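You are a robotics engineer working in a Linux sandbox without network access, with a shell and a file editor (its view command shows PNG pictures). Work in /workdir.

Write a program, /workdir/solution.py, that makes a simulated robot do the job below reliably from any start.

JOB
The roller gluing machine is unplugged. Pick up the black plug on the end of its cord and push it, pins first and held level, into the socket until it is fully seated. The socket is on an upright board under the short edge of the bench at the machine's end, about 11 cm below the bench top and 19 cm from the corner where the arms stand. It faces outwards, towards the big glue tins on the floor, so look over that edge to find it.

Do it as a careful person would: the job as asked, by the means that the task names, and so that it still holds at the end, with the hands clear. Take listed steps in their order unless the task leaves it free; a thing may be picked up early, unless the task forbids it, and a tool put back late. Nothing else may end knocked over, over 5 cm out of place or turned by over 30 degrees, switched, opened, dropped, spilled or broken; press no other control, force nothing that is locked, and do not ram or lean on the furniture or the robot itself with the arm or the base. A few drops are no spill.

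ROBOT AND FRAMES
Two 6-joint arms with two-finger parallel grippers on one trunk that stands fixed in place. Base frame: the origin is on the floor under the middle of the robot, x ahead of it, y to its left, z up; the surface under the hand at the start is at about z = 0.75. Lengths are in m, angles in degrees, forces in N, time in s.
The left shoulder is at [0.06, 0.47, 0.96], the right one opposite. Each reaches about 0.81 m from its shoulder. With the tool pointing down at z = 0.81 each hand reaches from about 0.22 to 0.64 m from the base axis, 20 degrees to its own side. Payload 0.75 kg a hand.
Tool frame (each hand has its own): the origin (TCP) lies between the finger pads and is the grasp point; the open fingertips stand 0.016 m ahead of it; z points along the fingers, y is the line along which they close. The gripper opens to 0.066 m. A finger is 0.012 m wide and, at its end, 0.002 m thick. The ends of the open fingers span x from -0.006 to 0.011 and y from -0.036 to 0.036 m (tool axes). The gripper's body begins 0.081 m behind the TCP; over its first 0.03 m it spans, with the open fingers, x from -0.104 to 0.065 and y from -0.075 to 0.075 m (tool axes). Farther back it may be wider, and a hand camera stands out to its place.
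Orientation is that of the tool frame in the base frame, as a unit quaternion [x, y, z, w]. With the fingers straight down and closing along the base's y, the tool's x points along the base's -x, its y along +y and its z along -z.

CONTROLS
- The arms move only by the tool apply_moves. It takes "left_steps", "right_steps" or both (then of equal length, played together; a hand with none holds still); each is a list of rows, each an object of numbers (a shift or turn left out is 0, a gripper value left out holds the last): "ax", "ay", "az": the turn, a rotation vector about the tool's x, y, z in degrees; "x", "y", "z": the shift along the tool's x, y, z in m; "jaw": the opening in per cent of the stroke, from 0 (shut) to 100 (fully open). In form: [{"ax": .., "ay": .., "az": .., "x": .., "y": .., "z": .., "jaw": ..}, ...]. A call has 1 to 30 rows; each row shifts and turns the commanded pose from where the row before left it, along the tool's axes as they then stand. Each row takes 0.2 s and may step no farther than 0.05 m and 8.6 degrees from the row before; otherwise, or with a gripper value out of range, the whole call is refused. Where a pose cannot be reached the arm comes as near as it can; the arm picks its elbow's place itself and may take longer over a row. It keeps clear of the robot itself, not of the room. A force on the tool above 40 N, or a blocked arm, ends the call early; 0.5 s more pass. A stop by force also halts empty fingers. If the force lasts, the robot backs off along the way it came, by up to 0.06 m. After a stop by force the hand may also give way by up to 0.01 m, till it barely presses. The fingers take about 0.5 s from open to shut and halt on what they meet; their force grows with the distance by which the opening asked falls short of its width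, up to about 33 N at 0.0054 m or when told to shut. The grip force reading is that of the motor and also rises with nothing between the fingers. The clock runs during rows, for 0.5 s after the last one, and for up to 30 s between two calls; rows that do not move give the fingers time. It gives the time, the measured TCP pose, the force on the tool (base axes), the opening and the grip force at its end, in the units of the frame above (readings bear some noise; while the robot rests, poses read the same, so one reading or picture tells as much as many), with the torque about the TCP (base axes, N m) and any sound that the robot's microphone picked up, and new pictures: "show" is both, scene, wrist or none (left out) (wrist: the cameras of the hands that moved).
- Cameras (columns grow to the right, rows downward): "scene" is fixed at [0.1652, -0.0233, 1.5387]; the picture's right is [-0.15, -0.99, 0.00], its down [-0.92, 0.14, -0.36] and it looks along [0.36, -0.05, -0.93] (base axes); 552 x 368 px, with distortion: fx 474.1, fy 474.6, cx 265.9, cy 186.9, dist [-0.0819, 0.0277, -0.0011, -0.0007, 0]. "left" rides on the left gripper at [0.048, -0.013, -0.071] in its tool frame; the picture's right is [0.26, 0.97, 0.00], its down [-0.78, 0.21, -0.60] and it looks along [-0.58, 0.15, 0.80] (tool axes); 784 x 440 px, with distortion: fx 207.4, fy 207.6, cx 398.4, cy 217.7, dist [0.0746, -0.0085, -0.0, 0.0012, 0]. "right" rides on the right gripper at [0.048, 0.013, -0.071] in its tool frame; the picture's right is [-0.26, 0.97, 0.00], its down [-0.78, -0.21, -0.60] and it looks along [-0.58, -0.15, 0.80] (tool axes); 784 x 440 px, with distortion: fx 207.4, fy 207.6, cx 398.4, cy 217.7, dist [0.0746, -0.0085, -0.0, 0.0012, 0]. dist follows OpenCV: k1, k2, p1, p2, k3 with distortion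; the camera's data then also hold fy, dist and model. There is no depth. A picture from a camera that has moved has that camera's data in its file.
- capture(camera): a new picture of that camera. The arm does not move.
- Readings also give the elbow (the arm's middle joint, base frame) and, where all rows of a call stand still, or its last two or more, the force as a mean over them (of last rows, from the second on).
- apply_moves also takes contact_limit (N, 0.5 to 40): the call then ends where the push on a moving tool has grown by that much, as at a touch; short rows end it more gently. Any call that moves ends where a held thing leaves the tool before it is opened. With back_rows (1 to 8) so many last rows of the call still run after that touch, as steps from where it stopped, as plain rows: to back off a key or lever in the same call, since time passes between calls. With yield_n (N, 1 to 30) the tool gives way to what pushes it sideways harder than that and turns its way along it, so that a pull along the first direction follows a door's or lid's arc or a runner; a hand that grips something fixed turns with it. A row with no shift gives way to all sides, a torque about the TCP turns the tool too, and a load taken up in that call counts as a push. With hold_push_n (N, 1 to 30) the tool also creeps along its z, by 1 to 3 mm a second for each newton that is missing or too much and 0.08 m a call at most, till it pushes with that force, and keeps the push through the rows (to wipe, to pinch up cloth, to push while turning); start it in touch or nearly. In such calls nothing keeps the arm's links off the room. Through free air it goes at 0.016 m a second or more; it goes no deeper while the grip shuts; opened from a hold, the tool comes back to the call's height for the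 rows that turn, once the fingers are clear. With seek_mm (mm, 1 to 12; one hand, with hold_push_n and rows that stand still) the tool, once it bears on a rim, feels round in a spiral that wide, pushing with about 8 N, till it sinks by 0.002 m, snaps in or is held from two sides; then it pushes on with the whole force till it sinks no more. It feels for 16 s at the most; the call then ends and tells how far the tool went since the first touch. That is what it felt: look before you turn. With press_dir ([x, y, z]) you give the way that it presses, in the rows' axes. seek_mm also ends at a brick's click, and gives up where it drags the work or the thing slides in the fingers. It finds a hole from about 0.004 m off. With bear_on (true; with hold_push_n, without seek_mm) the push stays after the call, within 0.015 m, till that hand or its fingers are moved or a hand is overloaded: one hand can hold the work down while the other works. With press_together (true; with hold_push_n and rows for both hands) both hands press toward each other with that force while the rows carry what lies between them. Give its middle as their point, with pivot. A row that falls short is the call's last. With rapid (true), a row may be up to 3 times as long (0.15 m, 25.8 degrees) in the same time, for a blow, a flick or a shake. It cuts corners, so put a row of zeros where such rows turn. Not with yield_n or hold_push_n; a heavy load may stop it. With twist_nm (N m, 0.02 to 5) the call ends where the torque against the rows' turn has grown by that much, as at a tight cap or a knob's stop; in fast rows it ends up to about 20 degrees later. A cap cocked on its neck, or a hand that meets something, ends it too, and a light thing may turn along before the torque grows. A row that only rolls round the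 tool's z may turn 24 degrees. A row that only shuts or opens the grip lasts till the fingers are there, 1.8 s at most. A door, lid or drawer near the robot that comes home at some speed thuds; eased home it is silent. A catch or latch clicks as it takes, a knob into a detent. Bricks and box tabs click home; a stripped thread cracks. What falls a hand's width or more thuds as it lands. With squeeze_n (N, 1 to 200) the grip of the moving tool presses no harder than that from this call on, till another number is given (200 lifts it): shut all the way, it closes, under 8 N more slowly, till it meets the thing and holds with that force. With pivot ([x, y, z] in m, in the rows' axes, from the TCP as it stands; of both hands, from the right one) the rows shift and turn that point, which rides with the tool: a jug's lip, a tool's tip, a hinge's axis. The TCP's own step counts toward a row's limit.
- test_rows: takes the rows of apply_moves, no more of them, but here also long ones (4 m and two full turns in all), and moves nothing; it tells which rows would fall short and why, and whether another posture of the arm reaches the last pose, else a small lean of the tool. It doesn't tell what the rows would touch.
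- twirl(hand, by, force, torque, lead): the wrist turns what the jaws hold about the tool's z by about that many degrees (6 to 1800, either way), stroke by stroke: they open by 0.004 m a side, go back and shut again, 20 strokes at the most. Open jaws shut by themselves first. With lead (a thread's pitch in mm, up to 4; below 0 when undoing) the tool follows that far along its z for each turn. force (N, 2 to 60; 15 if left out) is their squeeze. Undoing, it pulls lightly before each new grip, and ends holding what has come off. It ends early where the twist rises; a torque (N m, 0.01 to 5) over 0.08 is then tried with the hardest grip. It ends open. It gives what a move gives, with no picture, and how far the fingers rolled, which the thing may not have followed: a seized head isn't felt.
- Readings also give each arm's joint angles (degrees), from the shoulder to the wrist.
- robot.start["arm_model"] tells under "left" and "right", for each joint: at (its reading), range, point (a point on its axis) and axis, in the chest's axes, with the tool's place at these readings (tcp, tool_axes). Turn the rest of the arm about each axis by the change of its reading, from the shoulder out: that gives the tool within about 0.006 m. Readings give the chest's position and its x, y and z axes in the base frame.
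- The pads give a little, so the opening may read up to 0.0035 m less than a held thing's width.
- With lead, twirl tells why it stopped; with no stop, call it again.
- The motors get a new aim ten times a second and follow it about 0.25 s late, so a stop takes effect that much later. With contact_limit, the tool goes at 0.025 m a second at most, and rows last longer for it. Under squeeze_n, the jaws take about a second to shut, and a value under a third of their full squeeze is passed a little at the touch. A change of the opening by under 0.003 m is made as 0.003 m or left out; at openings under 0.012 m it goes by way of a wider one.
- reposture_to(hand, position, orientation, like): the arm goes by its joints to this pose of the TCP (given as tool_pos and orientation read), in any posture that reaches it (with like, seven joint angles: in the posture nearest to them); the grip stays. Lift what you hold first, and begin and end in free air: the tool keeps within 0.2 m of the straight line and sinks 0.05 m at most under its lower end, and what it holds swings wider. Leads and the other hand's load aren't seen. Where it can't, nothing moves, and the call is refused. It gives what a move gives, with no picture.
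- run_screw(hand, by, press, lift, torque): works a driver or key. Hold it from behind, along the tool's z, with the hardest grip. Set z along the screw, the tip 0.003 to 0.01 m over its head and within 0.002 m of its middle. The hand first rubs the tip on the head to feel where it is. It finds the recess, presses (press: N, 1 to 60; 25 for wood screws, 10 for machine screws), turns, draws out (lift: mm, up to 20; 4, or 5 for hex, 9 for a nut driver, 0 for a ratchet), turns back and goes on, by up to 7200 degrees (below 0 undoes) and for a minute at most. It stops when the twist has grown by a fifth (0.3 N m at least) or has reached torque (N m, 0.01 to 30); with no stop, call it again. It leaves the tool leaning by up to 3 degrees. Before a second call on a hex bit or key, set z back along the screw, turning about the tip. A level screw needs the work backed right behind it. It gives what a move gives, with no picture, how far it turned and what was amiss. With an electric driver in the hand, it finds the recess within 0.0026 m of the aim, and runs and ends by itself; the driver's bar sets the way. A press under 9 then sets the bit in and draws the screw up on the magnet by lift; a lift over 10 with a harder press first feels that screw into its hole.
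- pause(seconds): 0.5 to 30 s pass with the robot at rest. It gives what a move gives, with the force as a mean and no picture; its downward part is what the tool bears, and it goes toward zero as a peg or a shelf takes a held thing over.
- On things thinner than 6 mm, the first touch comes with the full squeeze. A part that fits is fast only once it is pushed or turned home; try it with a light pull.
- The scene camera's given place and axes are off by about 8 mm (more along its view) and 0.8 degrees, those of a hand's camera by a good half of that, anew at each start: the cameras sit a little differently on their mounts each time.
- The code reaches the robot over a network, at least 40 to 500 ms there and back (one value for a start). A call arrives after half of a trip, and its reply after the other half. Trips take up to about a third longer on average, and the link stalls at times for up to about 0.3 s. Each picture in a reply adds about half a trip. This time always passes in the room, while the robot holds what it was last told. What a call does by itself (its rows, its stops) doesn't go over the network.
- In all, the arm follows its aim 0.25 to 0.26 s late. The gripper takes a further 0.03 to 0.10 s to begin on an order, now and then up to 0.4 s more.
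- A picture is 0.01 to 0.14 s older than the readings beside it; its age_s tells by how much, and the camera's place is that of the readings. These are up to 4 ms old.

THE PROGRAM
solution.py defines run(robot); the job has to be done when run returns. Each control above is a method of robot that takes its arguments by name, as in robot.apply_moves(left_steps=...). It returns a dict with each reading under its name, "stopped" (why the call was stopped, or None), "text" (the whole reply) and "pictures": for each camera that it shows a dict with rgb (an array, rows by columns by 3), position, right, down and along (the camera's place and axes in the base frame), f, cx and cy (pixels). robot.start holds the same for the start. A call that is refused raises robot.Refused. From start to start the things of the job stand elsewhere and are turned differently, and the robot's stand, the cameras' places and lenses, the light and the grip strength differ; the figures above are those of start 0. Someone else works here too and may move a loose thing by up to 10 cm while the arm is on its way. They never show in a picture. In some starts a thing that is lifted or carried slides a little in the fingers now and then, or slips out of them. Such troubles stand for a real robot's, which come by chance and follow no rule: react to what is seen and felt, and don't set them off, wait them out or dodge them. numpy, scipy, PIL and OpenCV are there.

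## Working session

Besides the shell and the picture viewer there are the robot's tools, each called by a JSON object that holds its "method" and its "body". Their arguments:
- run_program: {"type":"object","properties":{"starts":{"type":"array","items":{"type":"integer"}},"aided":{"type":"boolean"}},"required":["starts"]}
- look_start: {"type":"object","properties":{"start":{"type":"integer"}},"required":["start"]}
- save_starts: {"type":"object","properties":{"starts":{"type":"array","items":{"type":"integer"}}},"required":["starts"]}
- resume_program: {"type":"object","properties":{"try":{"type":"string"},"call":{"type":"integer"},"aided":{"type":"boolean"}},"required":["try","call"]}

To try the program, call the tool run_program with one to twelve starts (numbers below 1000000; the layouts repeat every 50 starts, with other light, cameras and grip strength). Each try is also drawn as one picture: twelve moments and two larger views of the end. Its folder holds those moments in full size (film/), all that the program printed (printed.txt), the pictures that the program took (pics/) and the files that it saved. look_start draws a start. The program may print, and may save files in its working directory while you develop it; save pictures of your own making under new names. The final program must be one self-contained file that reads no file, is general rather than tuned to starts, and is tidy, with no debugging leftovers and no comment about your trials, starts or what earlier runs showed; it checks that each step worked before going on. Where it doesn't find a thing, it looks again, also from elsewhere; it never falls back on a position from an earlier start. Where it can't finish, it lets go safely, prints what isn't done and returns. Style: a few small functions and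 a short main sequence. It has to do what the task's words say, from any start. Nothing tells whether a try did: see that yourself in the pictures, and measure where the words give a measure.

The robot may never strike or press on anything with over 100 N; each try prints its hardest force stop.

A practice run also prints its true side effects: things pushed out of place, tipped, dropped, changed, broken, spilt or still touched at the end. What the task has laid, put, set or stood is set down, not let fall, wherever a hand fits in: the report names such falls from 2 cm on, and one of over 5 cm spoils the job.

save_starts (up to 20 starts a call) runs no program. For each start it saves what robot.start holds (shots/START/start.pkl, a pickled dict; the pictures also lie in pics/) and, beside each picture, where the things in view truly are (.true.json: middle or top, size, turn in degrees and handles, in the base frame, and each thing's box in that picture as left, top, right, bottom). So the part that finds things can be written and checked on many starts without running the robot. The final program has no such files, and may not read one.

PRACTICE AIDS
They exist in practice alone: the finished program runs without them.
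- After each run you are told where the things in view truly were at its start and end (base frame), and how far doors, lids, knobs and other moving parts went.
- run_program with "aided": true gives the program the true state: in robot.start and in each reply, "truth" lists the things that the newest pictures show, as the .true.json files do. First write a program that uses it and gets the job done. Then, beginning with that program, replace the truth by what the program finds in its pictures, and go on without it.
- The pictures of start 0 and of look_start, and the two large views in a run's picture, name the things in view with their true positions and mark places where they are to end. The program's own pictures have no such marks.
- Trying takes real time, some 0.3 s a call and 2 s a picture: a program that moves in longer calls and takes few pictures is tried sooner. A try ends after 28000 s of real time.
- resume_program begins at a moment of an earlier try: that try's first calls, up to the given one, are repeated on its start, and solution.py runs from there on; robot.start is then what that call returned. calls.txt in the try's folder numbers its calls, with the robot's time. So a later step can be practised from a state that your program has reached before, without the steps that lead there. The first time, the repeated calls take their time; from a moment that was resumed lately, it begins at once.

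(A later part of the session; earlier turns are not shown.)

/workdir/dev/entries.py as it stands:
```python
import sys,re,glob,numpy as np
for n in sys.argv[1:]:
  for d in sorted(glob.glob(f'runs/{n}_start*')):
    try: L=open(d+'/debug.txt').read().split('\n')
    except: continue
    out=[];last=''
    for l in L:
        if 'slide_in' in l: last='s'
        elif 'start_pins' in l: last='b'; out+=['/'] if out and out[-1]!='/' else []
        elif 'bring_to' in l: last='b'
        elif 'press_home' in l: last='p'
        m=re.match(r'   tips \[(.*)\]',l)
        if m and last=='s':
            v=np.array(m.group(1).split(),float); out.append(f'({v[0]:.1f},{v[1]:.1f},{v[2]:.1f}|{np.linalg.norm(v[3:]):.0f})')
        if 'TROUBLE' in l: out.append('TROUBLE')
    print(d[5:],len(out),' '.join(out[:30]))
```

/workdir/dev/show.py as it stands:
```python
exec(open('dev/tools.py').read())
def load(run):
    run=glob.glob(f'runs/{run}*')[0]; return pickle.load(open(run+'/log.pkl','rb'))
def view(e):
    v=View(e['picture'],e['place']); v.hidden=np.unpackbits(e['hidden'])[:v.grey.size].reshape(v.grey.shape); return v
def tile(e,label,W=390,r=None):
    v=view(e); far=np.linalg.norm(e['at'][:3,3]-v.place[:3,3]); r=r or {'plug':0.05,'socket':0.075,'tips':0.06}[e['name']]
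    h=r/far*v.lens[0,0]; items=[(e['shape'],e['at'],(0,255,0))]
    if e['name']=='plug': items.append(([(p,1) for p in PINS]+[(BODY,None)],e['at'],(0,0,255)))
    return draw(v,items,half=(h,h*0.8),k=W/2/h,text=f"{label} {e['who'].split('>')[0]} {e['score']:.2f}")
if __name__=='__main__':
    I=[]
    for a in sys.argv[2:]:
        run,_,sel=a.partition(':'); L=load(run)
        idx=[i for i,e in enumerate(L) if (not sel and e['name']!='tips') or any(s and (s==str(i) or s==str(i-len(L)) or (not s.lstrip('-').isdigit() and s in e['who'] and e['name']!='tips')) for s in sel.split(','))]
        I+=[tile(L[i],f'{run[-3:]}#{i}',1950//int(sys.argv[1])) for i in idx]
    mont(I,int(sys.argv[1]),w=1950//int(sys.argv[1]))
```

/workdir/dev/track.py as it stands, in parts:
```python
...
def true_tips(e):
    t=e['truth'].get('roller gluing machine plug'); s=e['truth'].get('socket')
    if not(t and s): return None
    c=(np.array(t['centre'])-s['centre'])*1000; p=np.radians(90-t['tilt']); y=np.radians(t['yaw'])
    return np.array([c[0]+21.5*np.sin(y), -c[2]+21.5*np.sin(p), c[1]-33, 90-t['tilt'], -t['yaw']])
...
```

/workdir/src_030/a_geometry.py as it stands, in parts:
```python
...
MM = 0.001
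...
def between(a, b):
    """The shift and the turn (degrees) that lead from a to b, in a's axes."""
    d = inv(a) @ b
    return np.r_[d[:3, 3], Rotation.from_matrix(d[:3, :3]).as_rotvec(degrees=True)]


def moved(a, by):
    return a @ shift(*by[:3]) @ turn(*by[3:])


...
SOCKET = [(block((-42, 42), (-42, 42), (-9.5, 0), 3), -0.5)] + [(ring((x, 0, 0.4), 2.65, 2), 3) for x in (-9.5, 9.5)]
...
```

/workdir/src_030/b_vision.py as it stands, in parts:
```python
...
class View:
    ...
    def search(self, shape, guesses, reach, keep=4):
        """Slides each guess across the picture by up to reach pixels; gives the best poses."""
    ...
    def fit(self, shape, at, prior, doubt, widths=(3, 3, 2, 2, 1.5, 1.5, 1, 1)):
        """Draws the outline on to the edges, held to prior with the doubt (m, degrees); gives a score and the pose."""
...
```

```bash
cd /workdir && python dev/entries.py 031; echo; sed -n '/slide_in/,$p' runs/031_start26/debug.txt | grep -v 'plug_in_fingers\|sight>follow' | sed 's/fetch_and_start>start_pins>//; s/go>reach>lead_to//' | cut -c1-220 | head -60
```

```text
031_start0 18 TROUBLE TROUBLE / (-0.6,-1.2,15.9|0) (-2.9,3.0,9.2|1) (-2.4,3.3,5.5|1) (-0.8,1.2,2.9|1) (0.9,1.7,0.9|1) (1.0,1.7,1.3|2) (0.8,4.0,0.8|4) (-0.9,1.3,0.7|4) (0.2,0.3,-3.9|5) (0.3,0.2,-4.6|4) (-0.0,0.3,-5.9|4) (-0.3,0.4,-6.7|6) (0.1,0.7,-7.0|5) (-0.3,0.0,-5.2|5) (0.0,0.8,-7.4|5)
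031_start24 23 TROUBLE / (2.3,-4.7,11.9|1) (0.6,1.2,6.0|1) (0.8,-1.6,2.9|2) (0.5,0.1,1.1|3) (1.4,0.2,0.0|2) (1.2,0.4,-0.3|2) (1.5,0.5,-0.4|3) / (-0.0,-3.9,14.6|1) (-0.1,2.1,8.5|1) (-0.1,1.1,3.6|1) (0.2,0.7,1.8|1) (0.4,2.0,0.2|1) (0.6,1.9,0.4|1) (0.0,0.8,-0.6|3) (-0.1,0.0,-1.9|5) (0.1,0.4,-4.4|6) (0.1,1.2,-5.9|8) (-0.0,1.0,-5.7|5) (-0.1,0.9,-5.7|6) (-0.1,0.9,-6.2|6)
031_start25 9 (-1.0,-2.8,16.5|2) (-3.0,1.0,7.5|1) (-1.3,2.6,4.6|1) (-0.9,-0.8,3.6|1) (-1.5,3.5,1.9|0) (-0.1,-0.9,-0.7|1) (0.3,-0.2,-3.2|3) (0.5,1.0,-6.5|5) (0.6,2.0,-8.9|6)
031_start26 7 (-0.1,-3.7,13.6|2) (-0.8,0.8,6.8|0) (0.1,0.6,4.5|1) (-0.8,0.8,2.6|1) (0.1,0.4,-1.9|1) (1.1,1.4,-6.9|2) (0.8,1.3,-7.5|1)
031_start27 14 (0.0,-5.1,12.0|0) (-0.8,1.3,5.4|0) (-0.5,0.8,3.8|1) (-0.2,-2.1,2.4|2) (-1.0,4.0,0.3|1) (-0.3,-1.8,3.2|1) (-0.5,-1.7,1.1|3) (0.0,4.3,0.6|2) (-1.6,-1.4,0.9|1) (2.2,3.0,0.2|1) (-1.2,-1.5,0.7|1) (1.2,-0.6,-3.5|1) (0.2,-0.4,-5.3|1) (0.6,1.5,-9.8|3)
031_start29 8 TROUBLE / (-0.9,-6.9,11.8|1) (-2.0,-1.8,2.5|1) (0.6,-1.1,-0.5|1) (0.3,0.5,-5.2|1) (0.0,-0.2,-4.7|1) (0.3,1.0,-8.1|5)
031_start59 10 (-1.6,-5.5,14.0|2) (-1.5,-0.6,5.5|1) (0.5,-0.7,1.8|2) (0.6,0.0,-1.4|3) (0.6,0.7,-3.2|4) (0.5,1.2,-5.4|5) (0.4,0.7,-4.8|5) (0.3,1.3,-6.7|5) (0.5,0.7,-5.6|5) (0.5,1.4,-7.3|6)
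031_start9 64 (-0.6,-3.4,15.4|1) (-0.8,0.8,9.4|1) (-1.0,1.6,5.4|2) (0.3,0.7,2.7|3) (-0.1,0.7,0.2|3) (0.2,0.4,0.5|2) (0.3,0.6,0.3|3) / (-4.5,-2.4,12.5|3) (-1.4,2.0,6.9|2) (-0.8,1.6,3.7|1) (-2.0,0.9,1.3|1) (0.2,0.3,0.1|2) (0.5,-0.5,-1.3|7) (0.4,-1.2,2.7|5) (-1.6,0.3,0.8|3) (-0.1,5.8,0.4|4) (-1.4,-3.8,0.3|4) (-0.8,2.4,0.9|5) (-0.3,-0.0,3.3|4) (-2.0,1.0,1.3|4) (1.0,1.8,1.3|4) (-3.5,1.4,2.5|4) (2.1,1.4,1.5|4) / (-2.5,-3.8,13.5|3) (-0.8,1.5,5.8|1) (-0.6,0.8,2.4|1) (-0.1,0.9,-0.3|1) (1.5,0.4,-0.2|4)

   tips [-0.1 -3.7 13.6  1.1 -0.7  0.9] T14/90
  c44 slide_in> left p[473.7  97.6 679.8] q[  35.6   54.6   92.8  101.3   18.5 -119.4] lag[ 0.1  0.5 -0.7 -0.5  0.2  0.3] w9.4 F[-9.1  6.8  9.7] {'stride': 0.01}
   pads 0.73 [ 0.  -0.   0.1 -0.1 -0.  -0. ]
   tips [-0.8  0.8  6.8 -0.   0.1  0.4] T7/91
  c46 slide_in> left p[474.4  94.5 679.7] q[  35.9   54.8   92.2  100.6   18.2 -118.2] lag[ 0.2  0.4 -0.5  0.8 -0.5 -0.9] w9.4 F[-7.6  7.3  9.3] {'stride': 0.01}
   pads 0.74 [ 0.  -0.   0.1 -0.2 -0.  -0.1]
   tips [ 0.1  0.6  4.5 -0.6 -0.2  0.3] T5/91
  c48 slide_in> left p[473.4  92.1 679.8] q[  36.3   54.8   92.1  101.2   17.7 -118.4] lag[ 0.2  0.5 -0.7 -0.3 -0.7 -0.1] w9.4 F[-8.7  8.3 10. ] {'stride': 0.01}
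   pads 0.72 [ 0.  -0.   0.1 -0.2 -0.  -0.1]
   tips [-0.8  0.8  2.6 -1.  -0.4  0.1] T2/91
  c50 slide_in> left p[473.4  87.4 680.4] q[  37.1   54.9   91.6  102.1   16.7 -119.3] lag[ 0.1  0.5 -0.6 -0.7 -0.4  0.6] w9.4 F[-6.3  7.   9.3] {'stride': 0.01}
   pads 0.74 [ 0.  -0.   0.1 -0.2  0.  -0.3]
   tips [ 0.1  0.4 -1.9 -0.6 -0.9 -0.8] T-2/90
  c52 slide_in> left p[474.3  84.7 680.4] q[  37.3   55.2   90.9  100.3   16.4 -117.2] lag[ 0.3  0.5 -0.4  1.6 -0.2 -1.8] w9.4 F[-9.2  9.1  9.4] {'stride': 0.01}
   pads 0.74 [ 0.  -0.   0.1  0.1  0.  -0.7]
   tips [ 1.1  1.4 -6.9  1.5 -0.6 -0.5] T-5/90
  c54 slide_in> left p[474.5  84.6 679.9] q[  36.9   55.4   90.7  100.2   17.5 -116.9] lag[ 0.1  0.5 -0.6  0.4  0.4 -0.4] w9.4 F[-9.9  8.  10.1] {'stride': 0.01}
   pads 0.74 [-0.  -0.   0.  -0.  -0.   0.3]
   tips [ 0.8  1.3 -7.5  0.5 -0.4  0. ] T-5/91
  c56 press_home>relax left p[474.3  85.1 679.6] q[  36.8   55.4   90.6   99.1   17.6 -115.5] lag[-0.  -0.9  0.2  1.1 -0.4 -1.5] w9.4 F[ 4.7 -3.  -7. ] {'rest': 1}
  c57 press_home>grip left p[473.9  85.4 679.3] q[  36.8   55.4   90.7   99.1   17.6 -115.8] lag[-0.  -0.9  0.1  1.  -0.4 -1.1] w29.4 F[ 4. -3. -7.] {'jaw': 45, 'rest': 2}
  !! 58 press_home>>drive None thud []
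  c58 press_home> left p[458.4 124.1 696. ] q[  33.7   49.2  100.1   98.1   19.6 -117.6] lag[-0.1 -1.6  0.4 -0.2  0.1 -0.1] w29.4 F[  9.4  -8.3 -13.1] {'stride': 0.01}
  c59 press_home> left p[468.1 128.6 660.7] q[  32.5   55.5   95.6  100.2   20.3 -139.3] lag[-0.2  0.7 -0.6  0.1  0.1 -0.7] w66.0 F[-9.2  5.7 11. ] {'jaw': 100}
c60 t91 #40 press_home>inspect>follow socket 0.82 at [477.9  53.9 641.7] [129.1 -86.7 127.2] d [ 2.8 -0.8 -0.5  1.1  0.3 -0.1] (0.1s) 
   tips 0.09 [  0.   -1.3 -23.7  -0.2  -0.1   0.1] T48/159
  c61 clear_hands> left p[468.2 175.  662.8] q[  27.2   52.9  101.    98.6   22.5 -142.5] lag[-0.4 -1.5  0.5 -0.1 -0.  -0.1] w66.0 F[ 10.3  -5.2 -13.6] {'stride': 0.01}
  c62 clear_hands> left p[469.2 175.7 823.2] q[  26.6   28.2  108.4   66.1   26.  -106.8] lag[-0.1 -1.6  0.3 -1.4  0.1  1.4] w66.0 F[11.5 -7.2 -8.7] {'stride': 0.02}
  c63 clear_hands>grip left p[468.8 176.6 823.6] q[  26.5   28.1  108.4   65.    26.1 -105.5] lag[-0.1 -1.5  0.3 -0.3  0.   0.1] w29.9 F[12.9 -6.8 -8.5] {'jaw': 45, 'rest': 2}
  c64 clear_hands> left p[457.7 205.5 864.7] q[  23.1   19.5  113.9   62.7   29.5 -104.8] lag[ 0.  -1.5  0.7 -0.  -0.2 -0.2] w29.9 F[11.7 -7.3 -7.7] {'stride': 0.015}
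  c65 clear_hands>reach>lead_to left p[464.3 203.2 963.4] q[  22.8    7.3  114.3   62.9   30.  -104.9] lag[ 0.2 -1.4  0.2 -0.2 -0.7  0.2] w29.9 F[ 7.8 -4.7 -5.5] 
  c66 clear_hands>reach>lead_to left p[ 330.2  450.8 1004.9] q[  3.3 -16.8 118.4   1.1  76.5   2.9] lag[ 0.6 -0.6  0.2 -1.1  0.4  1.1] w29.9 F[12.1 -2.   2.3] 
  c67 clear_hands>grip right p[ 329.4 -450.6 1007.7] q[  3.8 -17.4 118.3   0.4  76.7   3.9] lag[ 0.  -0.6  0.1 -0.4  0.1  0.1] w66.0 F[13.4  2.1  4.3] {'jaw': 100, 'rest': 2}
  c68 clear_hands> right p[ 324.9 -450.8 1056.6] q[  3.4 -21.1 112.2   1.   83.7   3.3] lag[ 0.4 -0.7 -0.9 -0.5  0.5  0.6] w66.0 F[ 1.7  2.  -9.5] {'stride': 0.015}
  c69 clear_hands>reach>lead_to right p[ 296.6 -451.6 1114.7] q[  3.2 -33.8 111.8   1.5  84.1   2.8] lag[ 0.6 -0.3 -0.5 -0.5  0.1  0.5] w66.0 F[6.2 1.3 2. ] 
  c70 clear_hands>reach>lead_to right p[ 330.3 -451.1 1005.7] q[  3.5 -16.4 117.8   0.7  77.4   3.2] lag[ 0.7  0.9  0.6 -0.7 -0.4  0.8] w66.0 F[ 1.3 -0.2  8.1] 
```

View /workdir/runs/031_start26/film.png

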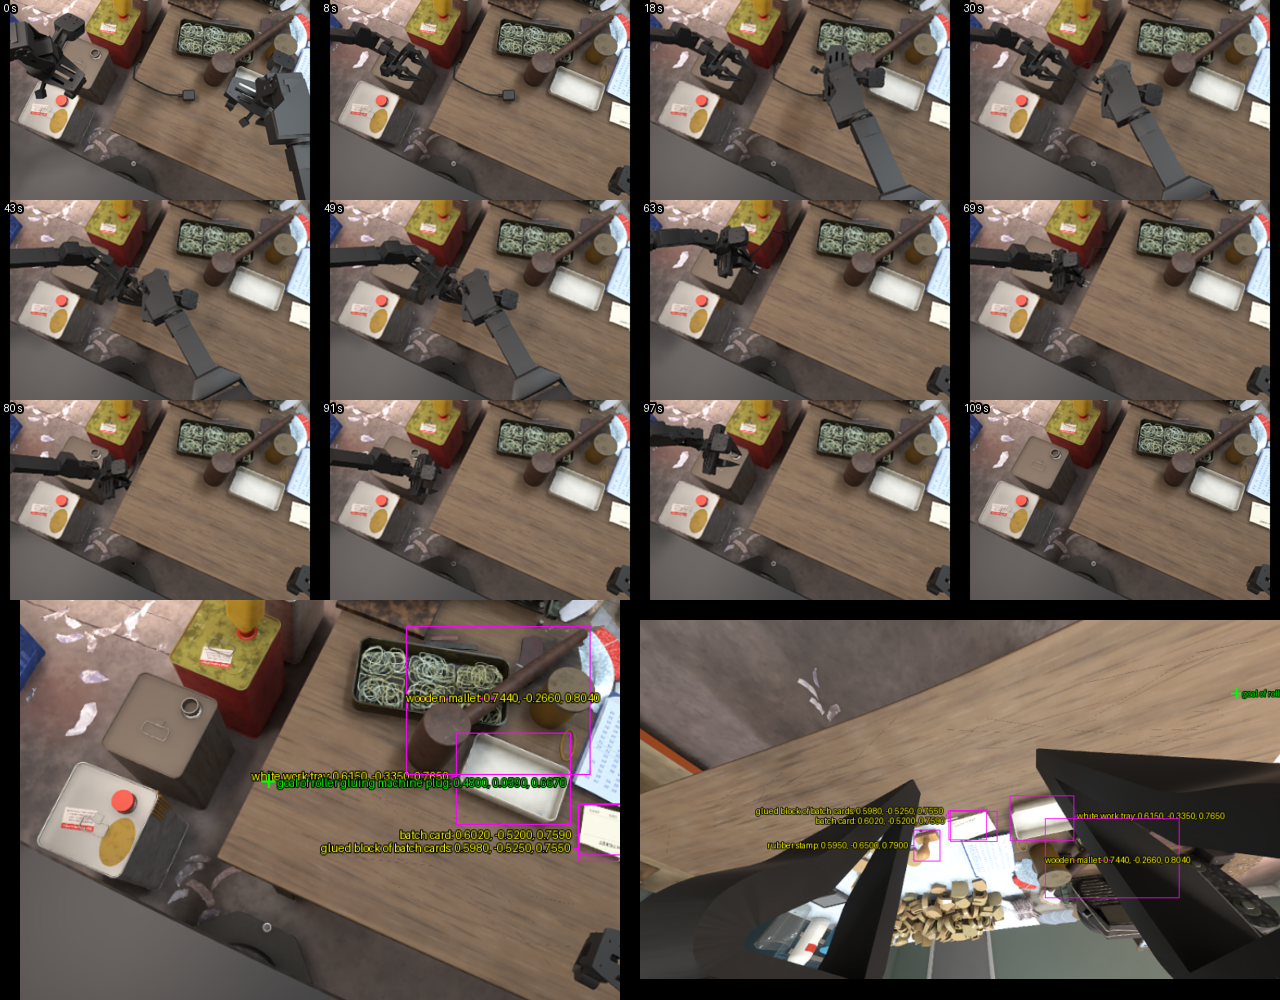

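```bash
cd /workdir && cat > dev/release.py <<'EOF'
import sys,re,glob,numpy as np
for n in sys.argv[1:]:
  for d in sorted(glob.glob(f'runs/{n}_start*')):
    try: L=open(d+'/debug.txt').read().split('\n')
    except: continue
    seq=[];after=None;F=None
    for l in L:
        m=re.match(r'   tips \[(.*)\] T(\S+)/(\d+)',l)
        if m: v=np.array(m.group(1).split(),float); seq.append((v[2],float(m.group(2)),v[3],F))
        m=re.search(r'lead_to left.* F\[(.*?)\]',l)
        if m: F=float(m.group(1).split()[1])
        m=re.match(r'   tips 0\.\d+ \[(.*)\] T(\S+)/(\d+)',l)
        if m and after is None: after=(float(m.group(1).split()[2]),m.group(2),m.group(3))
    if after: print(d[5:].ljust(12),' '.join(f'{a:5.1f}/{b:3.0f} p{p:2.0f} F{f:2.0f} |' for a,b,p,f in seq[-5:]),'after',after)
EOF
python dev/release.py 024 025 026 027 028 029 030 031
```

```text
Traceback (most recent call last):
  File "/workdir/dev/release.py", line 14, in <module>
    if after: print(d[5:].ljust(12),' '.join(f'{a:5.1f}/{b:3.0f} p{p:2.0f} F{f:2.0f} |' for a,b,p,f in seq[-5:]),'after',after)
                                    ~~~~~~~~^^^^^^^^^^^^^^^^^^^^^^^^^^^^^^^^^^^^^^^^^^^^^^^^^^^^^^^^^^^^^^^^^^^^
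  File "/workdir/dev/release.py", line 14, in <genexpr>
    if after: print(d[5:].ljust(12),' '.join(f'{a:5.1f}/{b:3.0f} p{p:2.0f} F{f:2.0f} |' for a,b,p,f in seq[-5:]),'after',after)
                                                                            ^^^^^^^^
TypeError: unsupported format string passed to NoneType.__format__
```

```bash
cd /workdir && sed -i 's/seq=\[\];after=None;F=None/seq=[];after=None;F=0/' dev/release.py && python dev/release.py 025 026 027 028 029 030 031
```

```text
025_start10    2.8/  4 p 0 F-4 |  -0.3/  1 p 1 F 7 |  -2.6/ -1 p 0 F10 |  -6.7/ -5 p 1 F13 |  -8.1/ -7 p 1 F14 | after (-9.0, '-7', '92')
025_start13   -3.2/ -2 p 0 F 8 |  -5.9/ -4 p 0 F 9 |  -6.9/ -5 p 1 F 7 |  -7.9/ -6 p 2 F 7 |  -8.6/ -7 p 2 F12 | after (-10.6, '-6', '93')
026_start11    1.5/  0 p-1 F10 |  -0.3/ -2 p-2 F13 |  -5.7/ -5 p 2 F10 |  -6.8/ -7 p 2 F14 |  -7.8/ -8 p 2 F17 | after (-7.9, '-8', '92')
026_start14    2.6/  1 p-0 F 8 |  -0.1/ -1 p-1 F 8 |  -5.1/ -5 p 1 F10 |  -6.3/ -6 p 1 F13 |  -9.1/ -8 p 1 F14 | after (-9.2, '-8', '92')
026_start15    2.4/  3 p 0 F10 |   0.5/  1 p 0 F11 |  -3.2/ -2 p 1 F10 |  -5.5/ -5 p-0 F10 |  -7.4/ -6 p 1 F14 | after (-7.4, '-5', '94')
026_start2     2.4/  2 p-0 F 7 |   2.1/  2 p 0 F 8 |  -1.3/ -2 p 0 F10 |  -5.9/ -4 p 2 F 8 |  -8.0/ -6 p 1 F 8 | after (-8.3, '-6', '93')
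026_start7     1.9/  1 p-1 F10 |  -2.5/ -3 p-0 F10 |  -5.1/ -5 p 0 F12 |  -6.7/ -6 p 1 F15 |  -8.5/ -8 p 1 F15 | after (-9.4, '-8', '92')
027_start3    -2.9/ -3 p-0 F10 |  -6.4/ -6 p 0 F12 |  -6.8/ -7 p-0 F16 |  -6.9/ -7 p-0 F18 |  -9.9/-10 p 0 F-3 | after (-10.5, '-10', '93')
027_start6    -2.4/ -4 p-1 F12 |  -2.6/ -6 p-3 F12 |  -5.6/ -9 p-1 F14 |  -6.2/-11 p-2 F13 | -11.3/-13 p 2 F21 | after (-12.0, '-13', '91')
027_start8     2.3/  1 p-1 F10 |  -2.6/ -4 p-1 F11 |  -4.7/ -6 p-1 F14 |  -5.7/ -6 p-0 F15 |  -8.1/ -7 p 2 F18 | after (-7.3, '-7', '93')
028_start23    2.7/  2 p-0 F11 |  -1.6/ -1 p-0 F 9 |  -3.7/ -3 p-0 F12 |  -5.3/ -5 p 0 F14 |  -7.6/ -7 p 1 F15 | after (-9.4, '-7', '93')
028_start3    -1.9/ -2 p 0 F11 |  -4.5/ -4 p-0 F10 |  -5.1/ -6 p-1 F14 |  -6.5/ -7 p-1 F12 |  -8.5/ -9 p-1 F10 | after (-8.8, '-9', '93')
028_start53    1.7/  0 p-1 F10 |  -1.9/ -3 p-0 F10 |  -4.5/ -5 p 0 F11 |  -5.6/ -7 p-0 F13 |  -7.2/ -7 p 1 F16 | after (-7.1, '-7', '93')
028_start58    2.8/  2 p-1 F 9 |  -2.7/ -2 p 1 F12 |  -5.6/ -6 p 0 F11 |  -6.6/ -6 p 1 F16 |  -9.2/ -9 p 3 F14 | after (-9.8, '-9', '91')
028_start8     2.6/  2 p 0 F10 |  -1.2/ -1 p 1 F10 |  -4.4/ -5 p-1 F10 |  -6.5/ -7 p-1 F16 |  -8.0/ -8 p 0 F19 | after (-7.5, '-7', '93')
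029_start12   -2.0/ -2 p-0 F10 |  -4.7/ -5 p-0 F10 |  -6.2/ -6 p 0 F15 |  -6.9/ -7 p 1 F18 | -10.5/ -9 p 2 F15 | after (-10.8, '-10', '92')
029_start16    2.8/  1 p-1 F10 |  -0.4/ -2 p-1 F12 |  -2.8/ -2 p 2 F14 |  -6.5/ -6 p 4 F14 |  -9.5/ -6 p 4 F12 | after (-9.4, '-6', '93')
029_start17    2.9/  2 p-1 F 8 |   2.3/  1 p-0 F 2 |   0.6/ -1 p-1 F 7 |  -5.0/ -5 p 1 F12 |  -7.2/ -7 p 2 F14 | after (-7.6, '-7', '92')
029_start18    5.4/  5 p 0 F 8 |   2.3/  1 p-0 F 8 |  -3.4/ -2 p 2 F 9 |  -6.3/ -5 p 1 F 9 |  -7.3/ -7 p 1 F12 | after (-7.2, '-7', '92')
029_start19   -1.5/ -2 p 0 F11 |  -1.7/ -2 p 2 F17 |  -4.4/ -5 p 2 F11 |  -6.4/ -7 p 2 F16 |  -9.3/ -9 p 3 F15 | after (-9.5, '-9', '92')
029_start20    4.1/  3 p 0 F10 |   1.5/  0 p 0 F10 |  -1.8/ -3 p-0 F11 |  -6.7/ -6 p 2 F15 |  -8.0/ -7 p 2 F15 | after (-7.2, '-7', '92')
029_start21    2.8/  2 p-0 F10 |  -1.4/ -2 p 0 F11 |  -5.0/ -5 p 0 F10 |  -6.7/ -7 p 0 F15 |  -9.0/ -9 p 2 F16 | after (-7.6, '-9', '92')
029_start22    2.7/  1 p-1 F 9 |   0.8/ -2 p-2 F12 |  -1.8/ -5 p-2 F12 |  -6.1/ -7 p 1 F15 | -10.5/-10 p 2 F14 | after (-9.6, '-10', '92')
030_start0     2.4/  2 p-0 F 9 |  -1.7/ -2 p 0 F10 |  -4.6/ -5 p 0 F12 |  -6.6/ -6 p 1 F15 |  -7.7/ -8 p 0 F18 | after (-8.9, '-8', '92')
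030_start27   -4.7/ -5 p 3 F-6 |  -5.8/ -6 p 4 F12 |  -6.4/ -6 p 4 F-4 |  -5.8/ -6 p 3 F-4 |  -7.2/ -7 p 3 F 9 | after (-7.3, '-7', '92')
030_start29   -0.1/  0 p-0 F10 |  -3.4/ -4 p-1 F 8 |  -5.9/ -7 p 1 F13 |  -9.0/ -8 p 4 F17 |  -7.8/ -7 p 2 F-8 | after (-7.1, '-7', '93')
030_start9    -6.2/ -7 p 1 F-7 |  -7.1/ -7 p 3 F18 |  -7.2/ -7 p 3 F-0 |  -6.9/ -7 p 1 F-2 |  -7.2/ -8 p 2 F11 | after (-8.4, '-8', '92')
031_start0    -5.9/ -7 p 3 F12 |  -6.7/ -7 p 4 F12 |  -7.0/ -8 p 2 F 5 |  -5.2/ -8 p-1 F-0 |  -7.4/ -8 p 1 F-1 | after (-6.2, '-8', '92')
031_start24   -4.4/ -6 p 2 F18 |  -5.9/ -6 p 4 F 1 |  -5.7/ -6 p 1 F 1 |  -5.7/ -6 p-0 F12 |  -6.2/ -6 p-0 F10 | after (-5.0, '-6', '93')
031_start25    1.9/  0 p 0 F 9 |  -0.7/ -2 p 1 F-1 |  -3.2/ -5 p 3 F15 |  -6.5/ -6 p 4 F18 |  -8.9/ -6 p 6 F17 | after (-6.5, '-5', '93')
031_start26    4.5/  5 p-1 F 7 |   2.6/  2 p-1 F 8 |  -1.9/ -2 p-1 F 7 |  -6.9/ -5 p 2 F 9 |  -7.5/ -5 p 0 F 8 | after (-23.7, '48', '159')
031_start27    0.2/  0 p-1 F10 |   0.7/  0 p 1 F-9 |  -3.5/ -5 p-0 F10 |  -5.3/ -6 p-1 F12 |  -9.8/ -8 p 1 F16 | after (-8.8, '-8', '92')
031_start29    2.5/  2 p-0 F 9 |  -0.5/ -1 p-1 F 9 |  -5.2/ -5 p-0 F 4 |  -4.7/ -7 p-1 F 7 |  -8.1/ -8 p 3 F11 | after (-7.1, '-8', '92')
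031_start59   -5.4/ -4 p 4 F 3 |  -4.8/ -6 p 2 F 2 |  -6.7/ -6 p 4 F 3 |  -5.6/ -7 p 2 F 2 |  -7.3/ -7 p 5 F 4 | after (-7.9, '-7', '93')
031_start9    -5.3/ -6 p-0 F12 |  -6.0/ -6 p 2 F13 |  -6.2/ -7 p-1 F 3 |  -6.1/ -7 p-1 F 5 |  -6.1/ -7 p-0 F 7 | after (-18.5, '-7', '93')
```

```bash
cd /workdir && cat dev/track.py; grep 'sight>follow socket' runs/031_start26/debug.txt | cut -c1-200; grep 'sight>follow socket' runs/027_start6/debug.txt | cut -c1-200;  grep 'sight>follow socket' runs/029_start16/debug.txt | cut -c1-200; python dev/show.py 4 031_start26:25,29,31,33,35,37,39 029_start16:-6
```

```text
exec(open('dev/show.py').read().split("if __name__")[0])
np.set_printoptions(precision=1)
EDGES=[np.array([(70,y,-9.5) for y in ys])*MM for ys in ((-40,0),(0,40),(40,79))]+[np.array([(x,79,-9.5) for x in xs])*MM for xs in ((70,0),(0,-90))]
def pairs(run):
    L=load(run); out=[]
    for i,e in enumerate(L):
        if 'sight' in e['who'] and e['name']=='plug' and (not out or out[-1][0]['call']!=e['call']):
            s=[f for f in L[i:i+5] if f['name']=='socket' and f['call']==e['call']]
            if s: out.append((e,max(s,key=lambda f:f['score'])))
    return out
def true_tips(e):
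    t=e['truth'].get('roller gluing machine plug'); s=e['truth'].get('socket')
    if not(t and s): return None
    c=(np.array(t['centre'])-s['centre'])*1000; p=np.radians(90-t['tilt']); y=np.radians(t['yaw'])
    return np.array([c[0]+21.5*np.sin(y), -c[2]+21.5*np.sin(p), c[1]-33, 90-t['tilt'], -t['yaw']])
def replay(P,margin,doubt):
    cam=inv(P[0][0]['place'])@P[0][0]['at']; R=[]
    for e,s in P:
        v=view(e); guess=v.place@cam
        if margin: v.hidden|=v.cover([carry(s['at'],x) for x in EDGES],margin)
        sc,at=doubt(v,guess); cam=inv(v.place)@at
        R.append(np.r_[between(s['at'],at@PIN_TIPS)*(1e3,1e3,1e3,1,1,1),sc])
    return np.array(R)
if __name__=='__main__':
    V={'old':(0,lambda v,g:v.find(PLUG,g,0.004,(5,5,5))),'mask':(5,lambda v,g:v.find(PLUG,g,0.004,(5,5,5))),
       'mask+tight':(5,lambda v,g:v.fit(PLUG,g,g,(0.001,0.001,0.001,1.5,1.5,1.5),(2,2,1.5,1.5,1,1)))}
    for run in sys.argv[1:]:
        P=pairs(run)[:24]; T=np.array([true_tips(e) for e,s in P]); print(run,len(P))
        RR={k:replay(P,*a) for k,a in V.items()}
        for k,R in RR.items():
            E=(R[:,:5]-T)[2:]; print('  ',k.ljust(11),'bias',E.mean(0),'sd',E.std(0),'max',np.abs(E-np.median(E,0)).max(0))
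        if len(sys.argv)==2:
            for i in range(len(P)): print(T[i],*[R[i] for R in RR.values()])
c38 t67 #21 fetch_and_start>start_pins>sight>follow socket 0.88 at [476.9  52.4 641.1] [116.3 -87.  114.5] d [ 9.8 -6.6 -5.8 -1.9 -1.7 -1.6] (0.2s) 
c40 t70 #23 fetch_and_start>start_pins>sight>follow socket 0.83 at [476.3  52.4 641.4] [118.7 -86.9 116.9] d [-0.5 -0.2 -0.  -0.2  0.   0.1] (0.1s) 
c42 t72 #25 fetch_and_start>start_pins>sight>follow socket 0.84 at [475.9  52.8 641.3] [128.7 -86.7 127.1] d [-0.4  0.   0.4 -0.6  0.2 -0.1] (0.1s) 
c43 t73 #27 fetch_and_start>start_pins>slide_in>sight>follow socket 0.84 at [475.9  52.7 641.3] [128.1 -86.7 126.4] d [ 0.   0.  -0.1  0.  -0.   0. ] (0.0s) 
c45 t75 #29 fetch_and_start>start_pins>slide_in>sight>follow socket 0.83 at [475.6  52.8 641. ] [127.4 -86.5 125.6] d [-0.3  0.3  0.2 -0.1 -0.2  0.1] (0.0s) 
c47 t77 #31 fetch_and_start>start_pins>slide_in>sight>follow socket 0.81 at [475.8  52.3 640.7] [120.7 -86.9 118.8] d [ 0.2  0.3 -0.5  0.5 -0.  -0.1] (0.0s) 
c49 t79 #33 fetch_and_start>start_pins>slide_in>sight>follow socket 0.81 at [475.8  51.9 640.8] [114.2 -87.1 112.3] d [-0.1 -0.1 -0.4  0.4 -0.  -0. ] (0.0s) 
c51 t81 #35 fetch_and_start>start_pins>slide_in>sight>follow socket 0.78 at [475.6  52.  640.7] [116.8 -86.9 115. ] d [-0.1  0.2  0.1 -0.2  0.1  0.1] (0.1s) 
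c53 t82 #37 fetch_and_start>start_pins>slide_in>sight>follow socket 0.78 at [475.2  54.3 641.1] [144.1 -85.8 141.7] d [-0.4 -0.5  2.3 -2.  -0.6 -0.2] (0.1s) 
c55 t84 #39 fetch_and_start>start_pins>slide_in>sight>follow socket 0.79 at [475.1  54.3 641. ] [140.9 -85.9 138.7] d [-0.1  0.1 -0.   0.2  0.2  0.1] (0.1s) 
c34 t64 #29 fetch_and_start>bring_to_socket>sight>follow socket 0.85 at [481.1   5.5 642. ] [118.8 -89.3 119. ] d [-4.1  5.7  1.   1.4  0.5  0.6] (0.1s) 
c36 t66 #31 fetch_and_start>bring_to_socket>sight>follow socket 0.78 at [481.4   6.3 642.6] [137.7 -89.2 137.7] d [ 0.3 -0.6  0.8 -0.3 -0.2 -0. ] (0.1s) 
c38 t68 #33 fetch_and_start>bring_to_socket>sight>follow socket 0.79 at [481.6   6.9 642.8] [138.4 -89.2 138.3] d [ 0.1 -0.2  0.7 -0.  -0.1 -0. ] (0.1s) 
c39 t69 #35 fetch_and_start>start_pins>sight>follow socket 0.79 at [481.5   6.9 642.7] [139.3 -89.3 139.2] d [-0.   0.  -0.   0.  -0.  -0.1] (0.0s) 
c41 t71 #37 fetch_and_start>start_pins>sight>follow socket 0.81 at [481.8   6.8 642.8] [116.5 -89.3 115.9] d [ 0.2 -0.1 -0.1  0.3 -0.5  0.1] (0.0s) 
c43 t73 #39 fetch_and_start>start_pins>sight>follow socket 0.80 at [481.3   6.3 642.3] [ 59.6 -89.3  59. ] d [-0.5  0.6 -0.5  0.7  0.   0. ] (0.0s) 
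c45 t75 #41 fetch_and_start>start_pins>sight>follow socket 0.77 at [481.6   6.5 642.3] [ 65.3 -89.2  65. ] d [ 0.3 -0.1  0.3 -0.   0.3  0.1] (0.0s) 
c47 t76 #43 fetch_and_start>start_pins>sight>follow socket 0.77 at [481.4   6.6 642.1] [ 52.  -89.   51.6] d [-0.2  0.3  0.1  0.3 -0.2  0.1] (0.1s) 
c49 t78 #45 fetch_and_start>start_pins>sight>follow socket 0.77 at [481.5   4.3 641.6] [ 20.1 -87.3  20.5] d [ 0.1  0.5 -2.3  1.9  0.8  0.2] (0.1s) 
c51 t80 #47 fetch_and_start>start_pins>sight>follow socket 0.78 at [481.3   4.8 641.4] [ 20.7 -87.3  20.8] d [-0.2  0.2  0.5 -0.  -0.4  0. ] (0.1s) 
c53 t82 #49 fetch_and_start>start_pins>sight>follow socket 0.79 at [481.6   3.  640.8] [ 15.1 -85.4  15.3] d [ 0.3  0.5 -1.8  1.9  0.2  0.2] (0.1s) 
c55 t84 #51 fetch_and_start>start_pins>sight>follow socket 0.79 at [481.1   6.6 641.4] [ 44.1 -88.7  43.7] d [-0.5 -0.3  3.6 -3.5 -0.6 -0.3] (0.1s) 
c44 t76 #22 fetch_and_start>bring_to_socket>sight>follow socket 0.82 at [508.3  -3.9 633.7] [-43.8 -87.2 -35.4] d [7.8 9.8 7.6 2.3 2.2 1.6] (0.2s) 
c46 t79 #24 fetch_and_start>bring_to_socket>sight>follow socket 0.77 at [511.   -3.  634.3] [-34.5 -86.9 -26. ] d [ 2.5 -0.5  1.4  0.5  0.1  0.3] (0.1s) 
c48 t81 #26 fetch_and_start>bring_to_socket>sight>follow socket 0.77 at [512.3  -2.3 634.7] [-34.6 -86.7 -25.9] d [ 1.2 -0.4  0.8  0.1  0.2 -0.1] (0.1s) 
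c49 t82 #28 fetch_and_start>start_pins>sight>follow socket 0.76 at [512.3  -2.4 634.7] [-34.5 -86.8 -25.6] d [ 0.   0.  -0.  -0.1  0.2  0.1] (0.0s) 
c51 t84 #30 fetch_and_start>start_pins>sight>follow socket 0.79 at [513.2  -2.4 634.3] [-28.7 -86.3 -19.7] d [0.9 0.4 0.1 0.6 0.2 0.1] (0.0s) 
c53 t86 #32 fetch_and_start>start_pins>sight>follow socket 0.79 at [514.   -2.5 634. ] [-27.5 -85.9 -18.4] d [ 0.8  0.4 -0.   0.4 -0.  -0. ] (0.0s) 
c55 t88 #34 fetch_and_start>start_pins>sight>follow socket 0.74 at [514.7  -2.  633.6] [-28.4 -86.  -19.4] d [ 0.5  0.4  0.5 -0.2 -0.1 -0. ] (0.0s) 
c57 t90 #36 fetch_and_start>start_pins>sight>follow socket 0.74 at [515.3   0.5 634.4] [-49.  -87.8 -40.2] d [ 0.2 -0.7  2.7 -2.  -0.2 -0.1] (0.1s) 
c59 t92 #38 fetch_and_start>start_pins>sight>follow socket 0.77 at [515.5   0.  632.6] [-123.3  -88.1 -114.7] d [ 0.2  1.8 -0.5 -2.5 -0.2 -0.2] (0.1s) 
c61 t94 #40 fetch_and_start>start_pins>sight>follow socket 0.75 at [515.6   2.7 635.9] [-129.2  -88.  -120.7] d [-0.2 -3.4  2.6 -0.2 -0.1 -0. ] (0.1s) 
```

```bash
cd /workdir && cat > dev/socktrack.py <<'EOF'
exec(open('dev/track.py').read().split("if __name__")[0])
import re,os
def seqs(d):
    L=pickle.load(open(d+'/log.pkl','rb')); out=[[]]; idx=None
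    for l in open(d+'/debug.txt'):
        m=re.match(r'c\d+ t\d+ #(\d+) \S*sight>follow socket',l)
        if m: idx=int(m.group(1))
        m=re.match(r'   tips \[(.*)\] T',l)
        if m:
            e=L[idx]; v=np.array(m.group(1).split(),float)
            if v[2]>45 and out[-1]: out.append([])
            out[-1].append((e,moved(e['at'],v*(MM,MM,MM,1,1,1)),v))
    return [s for s in out if len(s)>4]
W=(2,2,1.5,1.5,1,1)
V={'logged':None,
 't1 r1':lambda v,g:v.fit(SOCKET,g,g,[0.001]*3+[1]*3,W),
 't1 r.3':lambda v,g:v.fit(SOCKET,g,g,[0.001]*3+[.3]*3,W),
 't.5 r.3':lambda v,g:v.fit(SOCKET,g,g,[0.0005]*3+[.3]*3,W),
 't1 r.15':lambda v,g:v.fit(SOCKET,g,g,[0.001]*3+[.15]*3,W),
 't.5 r.15':lambda v,g:v.fit(SOCKET,g,g,[0.0005]*3+[.15]*3,W),
 't.3 r.1':lambda v,g:v.fit(SOCKET,g,g,[0.0003]*3+[.1]*3,W),
}
ERR={k:[] for k in V}; 
for n in sys.argv[1:]:
  for d in sorted(glob.glob(f'runs/{n}_start*')):
    for s in seqs(d):
        s=s[:20]; T=np.array([true_tips(e) for e,p,v in s]); deep=T[:,2]<-2.5; deep[:3]=False
        if not deep.any(): continue
        line=d[5:].ljust(12)
        for k,f in V.items():
            g=s[2][0]['at']; R=[]
            for i,(e,tips,v) in enumerate(s):
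                if f is None or i<3: at=e['at']
                else: sc,g=f(view(e),g); at=g
                R.append(between(at,tips)[:5]*(1e3,1e3,1e3,1,1))
            E=(np.array(R)-T)[deep]; ERR[k].append(E); line+=f' | {E[:,2].min():4.1f} {E[:,2].max():4.1f}'
        print(line,flush=True)
for k,E in ERR.items():
    E=np.vstack(E); print(k.ljust(10),'bias',E.mean(0).round(2).tolist(),'sd',E.std(0).round(2).tolist(),'z range',E[:,2].min().round(1),E[:,2].max().round(1))
EOF
time python dev/socktrack.py 027 028 029 030 031
```

```text
Traceback (most recent call last):
  File "/workdir/dev/socktrack.py", line 1, in <module>
    exec(open('dev/track.py').read().split("if __name__")[0])
    ~~~~^^^^^^^^^^^^^^^^^^^^^^^^^^^^^^^^^^^^^^^^^^^^^^^^^^^^^
  File "<string>", line 1
    exec(open('dev/show.py').read().split("
                                          ^
SyntaxError: unterminated string literal (detected at line 1)

real	0m0.027s
user	0m0.023s
sys	0m0.004s
```

```bash
cd /workdir && sed -i '1s/.*/exec(open("dev\/track.py").read().rsplit("if __name__",1)[0])/' dev/socktrack.py && time python dev/socktrack.py 027 028 029 030 031
```

```text
027_start3   | -0.4  0.2 |  0.2  1.3 |  0.1  1.1 |  0.6  1.7 |  0.1  1.2 |  0.5  1.6 |  0.7  1.9
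027_start6   |  1.6  4.8 |  0.6  1.2 |  0.3  0.9 |  0.4  1.0 |  0.2  0.9 |  0.3  1.0 |  0.3  1.0
027_start8   | -1.1  1.4 |  0.6  1.8 |  0.1  1.4 |  0.5  1.8 |  0.1  1.4 |  0.4  1.7 |  0.7  2.0
028_start23  | -0.7 -0.3 | -0.6  0.2 | -0.7 -0.1 | -0.7  0.1 | -0.7 -0.1 | -0.6  0.0 | -0.6  0.2
028_start3   | -0.5  0.9 |  0.3  0.9 |  0.1  0.7 |  0.4  1.0 |  0.1  0.7 |  0.3  1.0 |  0.6  1.3
028_start53  | -0.2  1.4 |  0.2  1.2 | -0.2  0.7 | -0.1  0.8 | -0.3  0.5 | -0.3  0.7 | -0.3  0.7
028_start58  | -0.6  0.4 |  0.5  1.5 |  0.3  1.5 |  0.7  1.7 |  0.2  1.4 |  0.6  1.6 |  0.9  1.8
028_start8   |  0.0  0.6 |  1.4  1.5 |  1.3  1.4 |  1.7  2.0 |  1.2  1.3 |  1.7  1.9 |  1.9  2.3
029_start12  | -1.5  0.3 | -0.7 -0.2 | -0.8 -0.3 | -0.8 -0.3 | -0.9 -0.4 | -0.8 -0.3 | -0.8 -0.3
029_start16  | -3.5 -0.5 |  1.3  1.6 |  0.8  1.1 |  1.0  1.2 |  0.7  1.0 |  0.9  1.1 |  0.9  1.1
029_start17  | -0.2  0.0 |  0.2  0.3 | -0.1  0.1 | -0.1  0.0 | -0.2 -0.0 | -0.2 -0.0 | -0.2 -0.0
029_start18  | -1.3 -0.3 | -0.2  0.8 | -0.3  0.7 | -0.5  0.5 | -0.3  0.6 | -0.5  0.5 | -0.7  0.3
029_start19  | -0.3  0.6 |  0.2  1.2 |  0.5  1.4 |  0.7  1.7 |  0.6  1.5 |  0.8  1.8 |  1.0  2.0
029_start20  | -1.0  1.2 |  0.2  0.8 |  0.3  0.9 |  0.4  1.0 |  0.3  0.9 |  0.5  1.0 |  0.7  1.1
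029_start21  | -0.0  0.3 |  0.1  0.3 | -0.0  0.3 |  0.1  0.4 | -0.0  0.3 |  0.1  0.4 |  0.2  0.5
029_start22  | -0.5  3.2 |  0.8  1.1 |  0.1  0.6 |  0.3  0.8 | -0.0  0.5 |  0.2  0.7 |  0.3  0.8
030_start0   | -0.6  0.4 | -0.0  0.5 |  0.1  0.5 |  0.1  0.6 |  0.1  0.5 |  0.1  0.6 |  0.2  0.6
030_start27  |  0.0  0.0 |  0.3  0.3 |  0.3  0.3 |  0.3  0.3 |  0.2  0.2 |  0.2  0.2 |  0.0  0.0
030_start29  | -1.0  1.1 |  0.4  0.9 |  0.7  1.3 |  0.9  1.4 |  0.8  1.4 |  0.9  1.5 |  1.1  1.7
030_start9   | -0.2  1.1 | -0.2  1.2 | -0.6  1.0 |  1.0  5.0 | -0.8  0.9 |  0.8  4.9 |  0.9  5.6
031_start0   |  0.1  2.8 |  0.7  1.5 |  0.4  1.2 |  0.4  1.1 |  0.2  1.0 |  0.3  1.0 |  0.3  1.1
031_start24  | -0.2  2.1 |  0.1  1.5 | -0.3  0.8 | -0.4  0.8 | -0.5  0.6 | -0.5  0.7 | -0.6  0.7
031_start25  | -2.9  1.8 |  1.4  1.5 |  0.8  1.0 |  1.0  1.1 |  0.7  0.9 |  0.9  1.0 |  1.0  1.1
031_start26  | -2.5 -1.9 | -0.9 -0.2 | -1.0 -0.2 | -1.1 -0.4 | -1.0 -0.2 | -1.1 -0.4 | -1.1 -0.4
031_start27  | -1.8  1.5 | -0.2  0.9 | -0.3  0.7 | -0.4  0.6 | -0.5  0.6 | -0.5  0.5 | -0.5  0.6
031_start29  | -0.2  2.3 |  0.3  0.9 |  0.2  0.9 |  0.4  1.0 |  0.3  0.9 |  0.4  1.0 |  0.5  1.1
031_start59  | -1.4  1.4 |  0.1  1.0 | -0.1  0.7 |  0.1  1.0 | -0.1  0.6 |  0.1  0.9 |  0.2  1.0
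031_start9   |  1.7  1.7 |  1.8  1.8 |  0.7  0.7 |  1.4  1.4 |  0.5  0.5 |  1.0  1.0 |  2.0  2.0
031_start9   | -0.5  1.7 |  0.5  1.4 |  0.3  1.3 |  0.4  1.4 |  0.2  1.2 |  0.3  1.2 |  0.7  1.6
031_start9   |  0.0  0.9 |  0.2  1.8 | -0.1  0.9 |  0.1  3.9 | -0.2  0.7 | -0.1  3.7 |  0.1  5.0
logged     bias [0.14, 0.52, 0.35, 0.52, 0.22] sd [0.53, 0.68, 1.17, 1.31, 1.51] z range -3.5 4.8
t1 r1      bias [-0.08, 0.38, 0.73, 0.13, 0.63] sd [0.63, 0.51, 0.58, 0.69, 0.69] z range -0.9 1.8
t1 r.3     bias [-0.04, 0.5, 0.47, 0.5, 0.54] sd [0.6, 0.49, 0.55, 0.65, 0.61] z range -1.0 1.5
t.5 r.3    bias [-0.02, 0.4, 0.81, 0.44, 0.51] sd [0.64, 0.5, 0.91, 0.68, 0.63] z range -1.1 5.0
t1 r.15    bias [-0.03, 0.52, 0.4, 0.6, 0.55] sd [0.58, 0.5, 0.57, 0.66, 0.6] z range -1.0 1.5
t.5 r.15   bias [-0.01, 0.42, 0.72, 0.58, 0.54] sd [0.64, 0.5, 0.9, 0.67, 0.6] z range -1.1 4.9
t.3 r.1    bias [0.05, 0.35, 0.91, 0.6, 0.54] sd [0.65, 0.54, 1.09, 0.67, 0.6] z range -1.1 5.6
real	0m32.408s
user	0m31.852s
sys	0m0.648s
```

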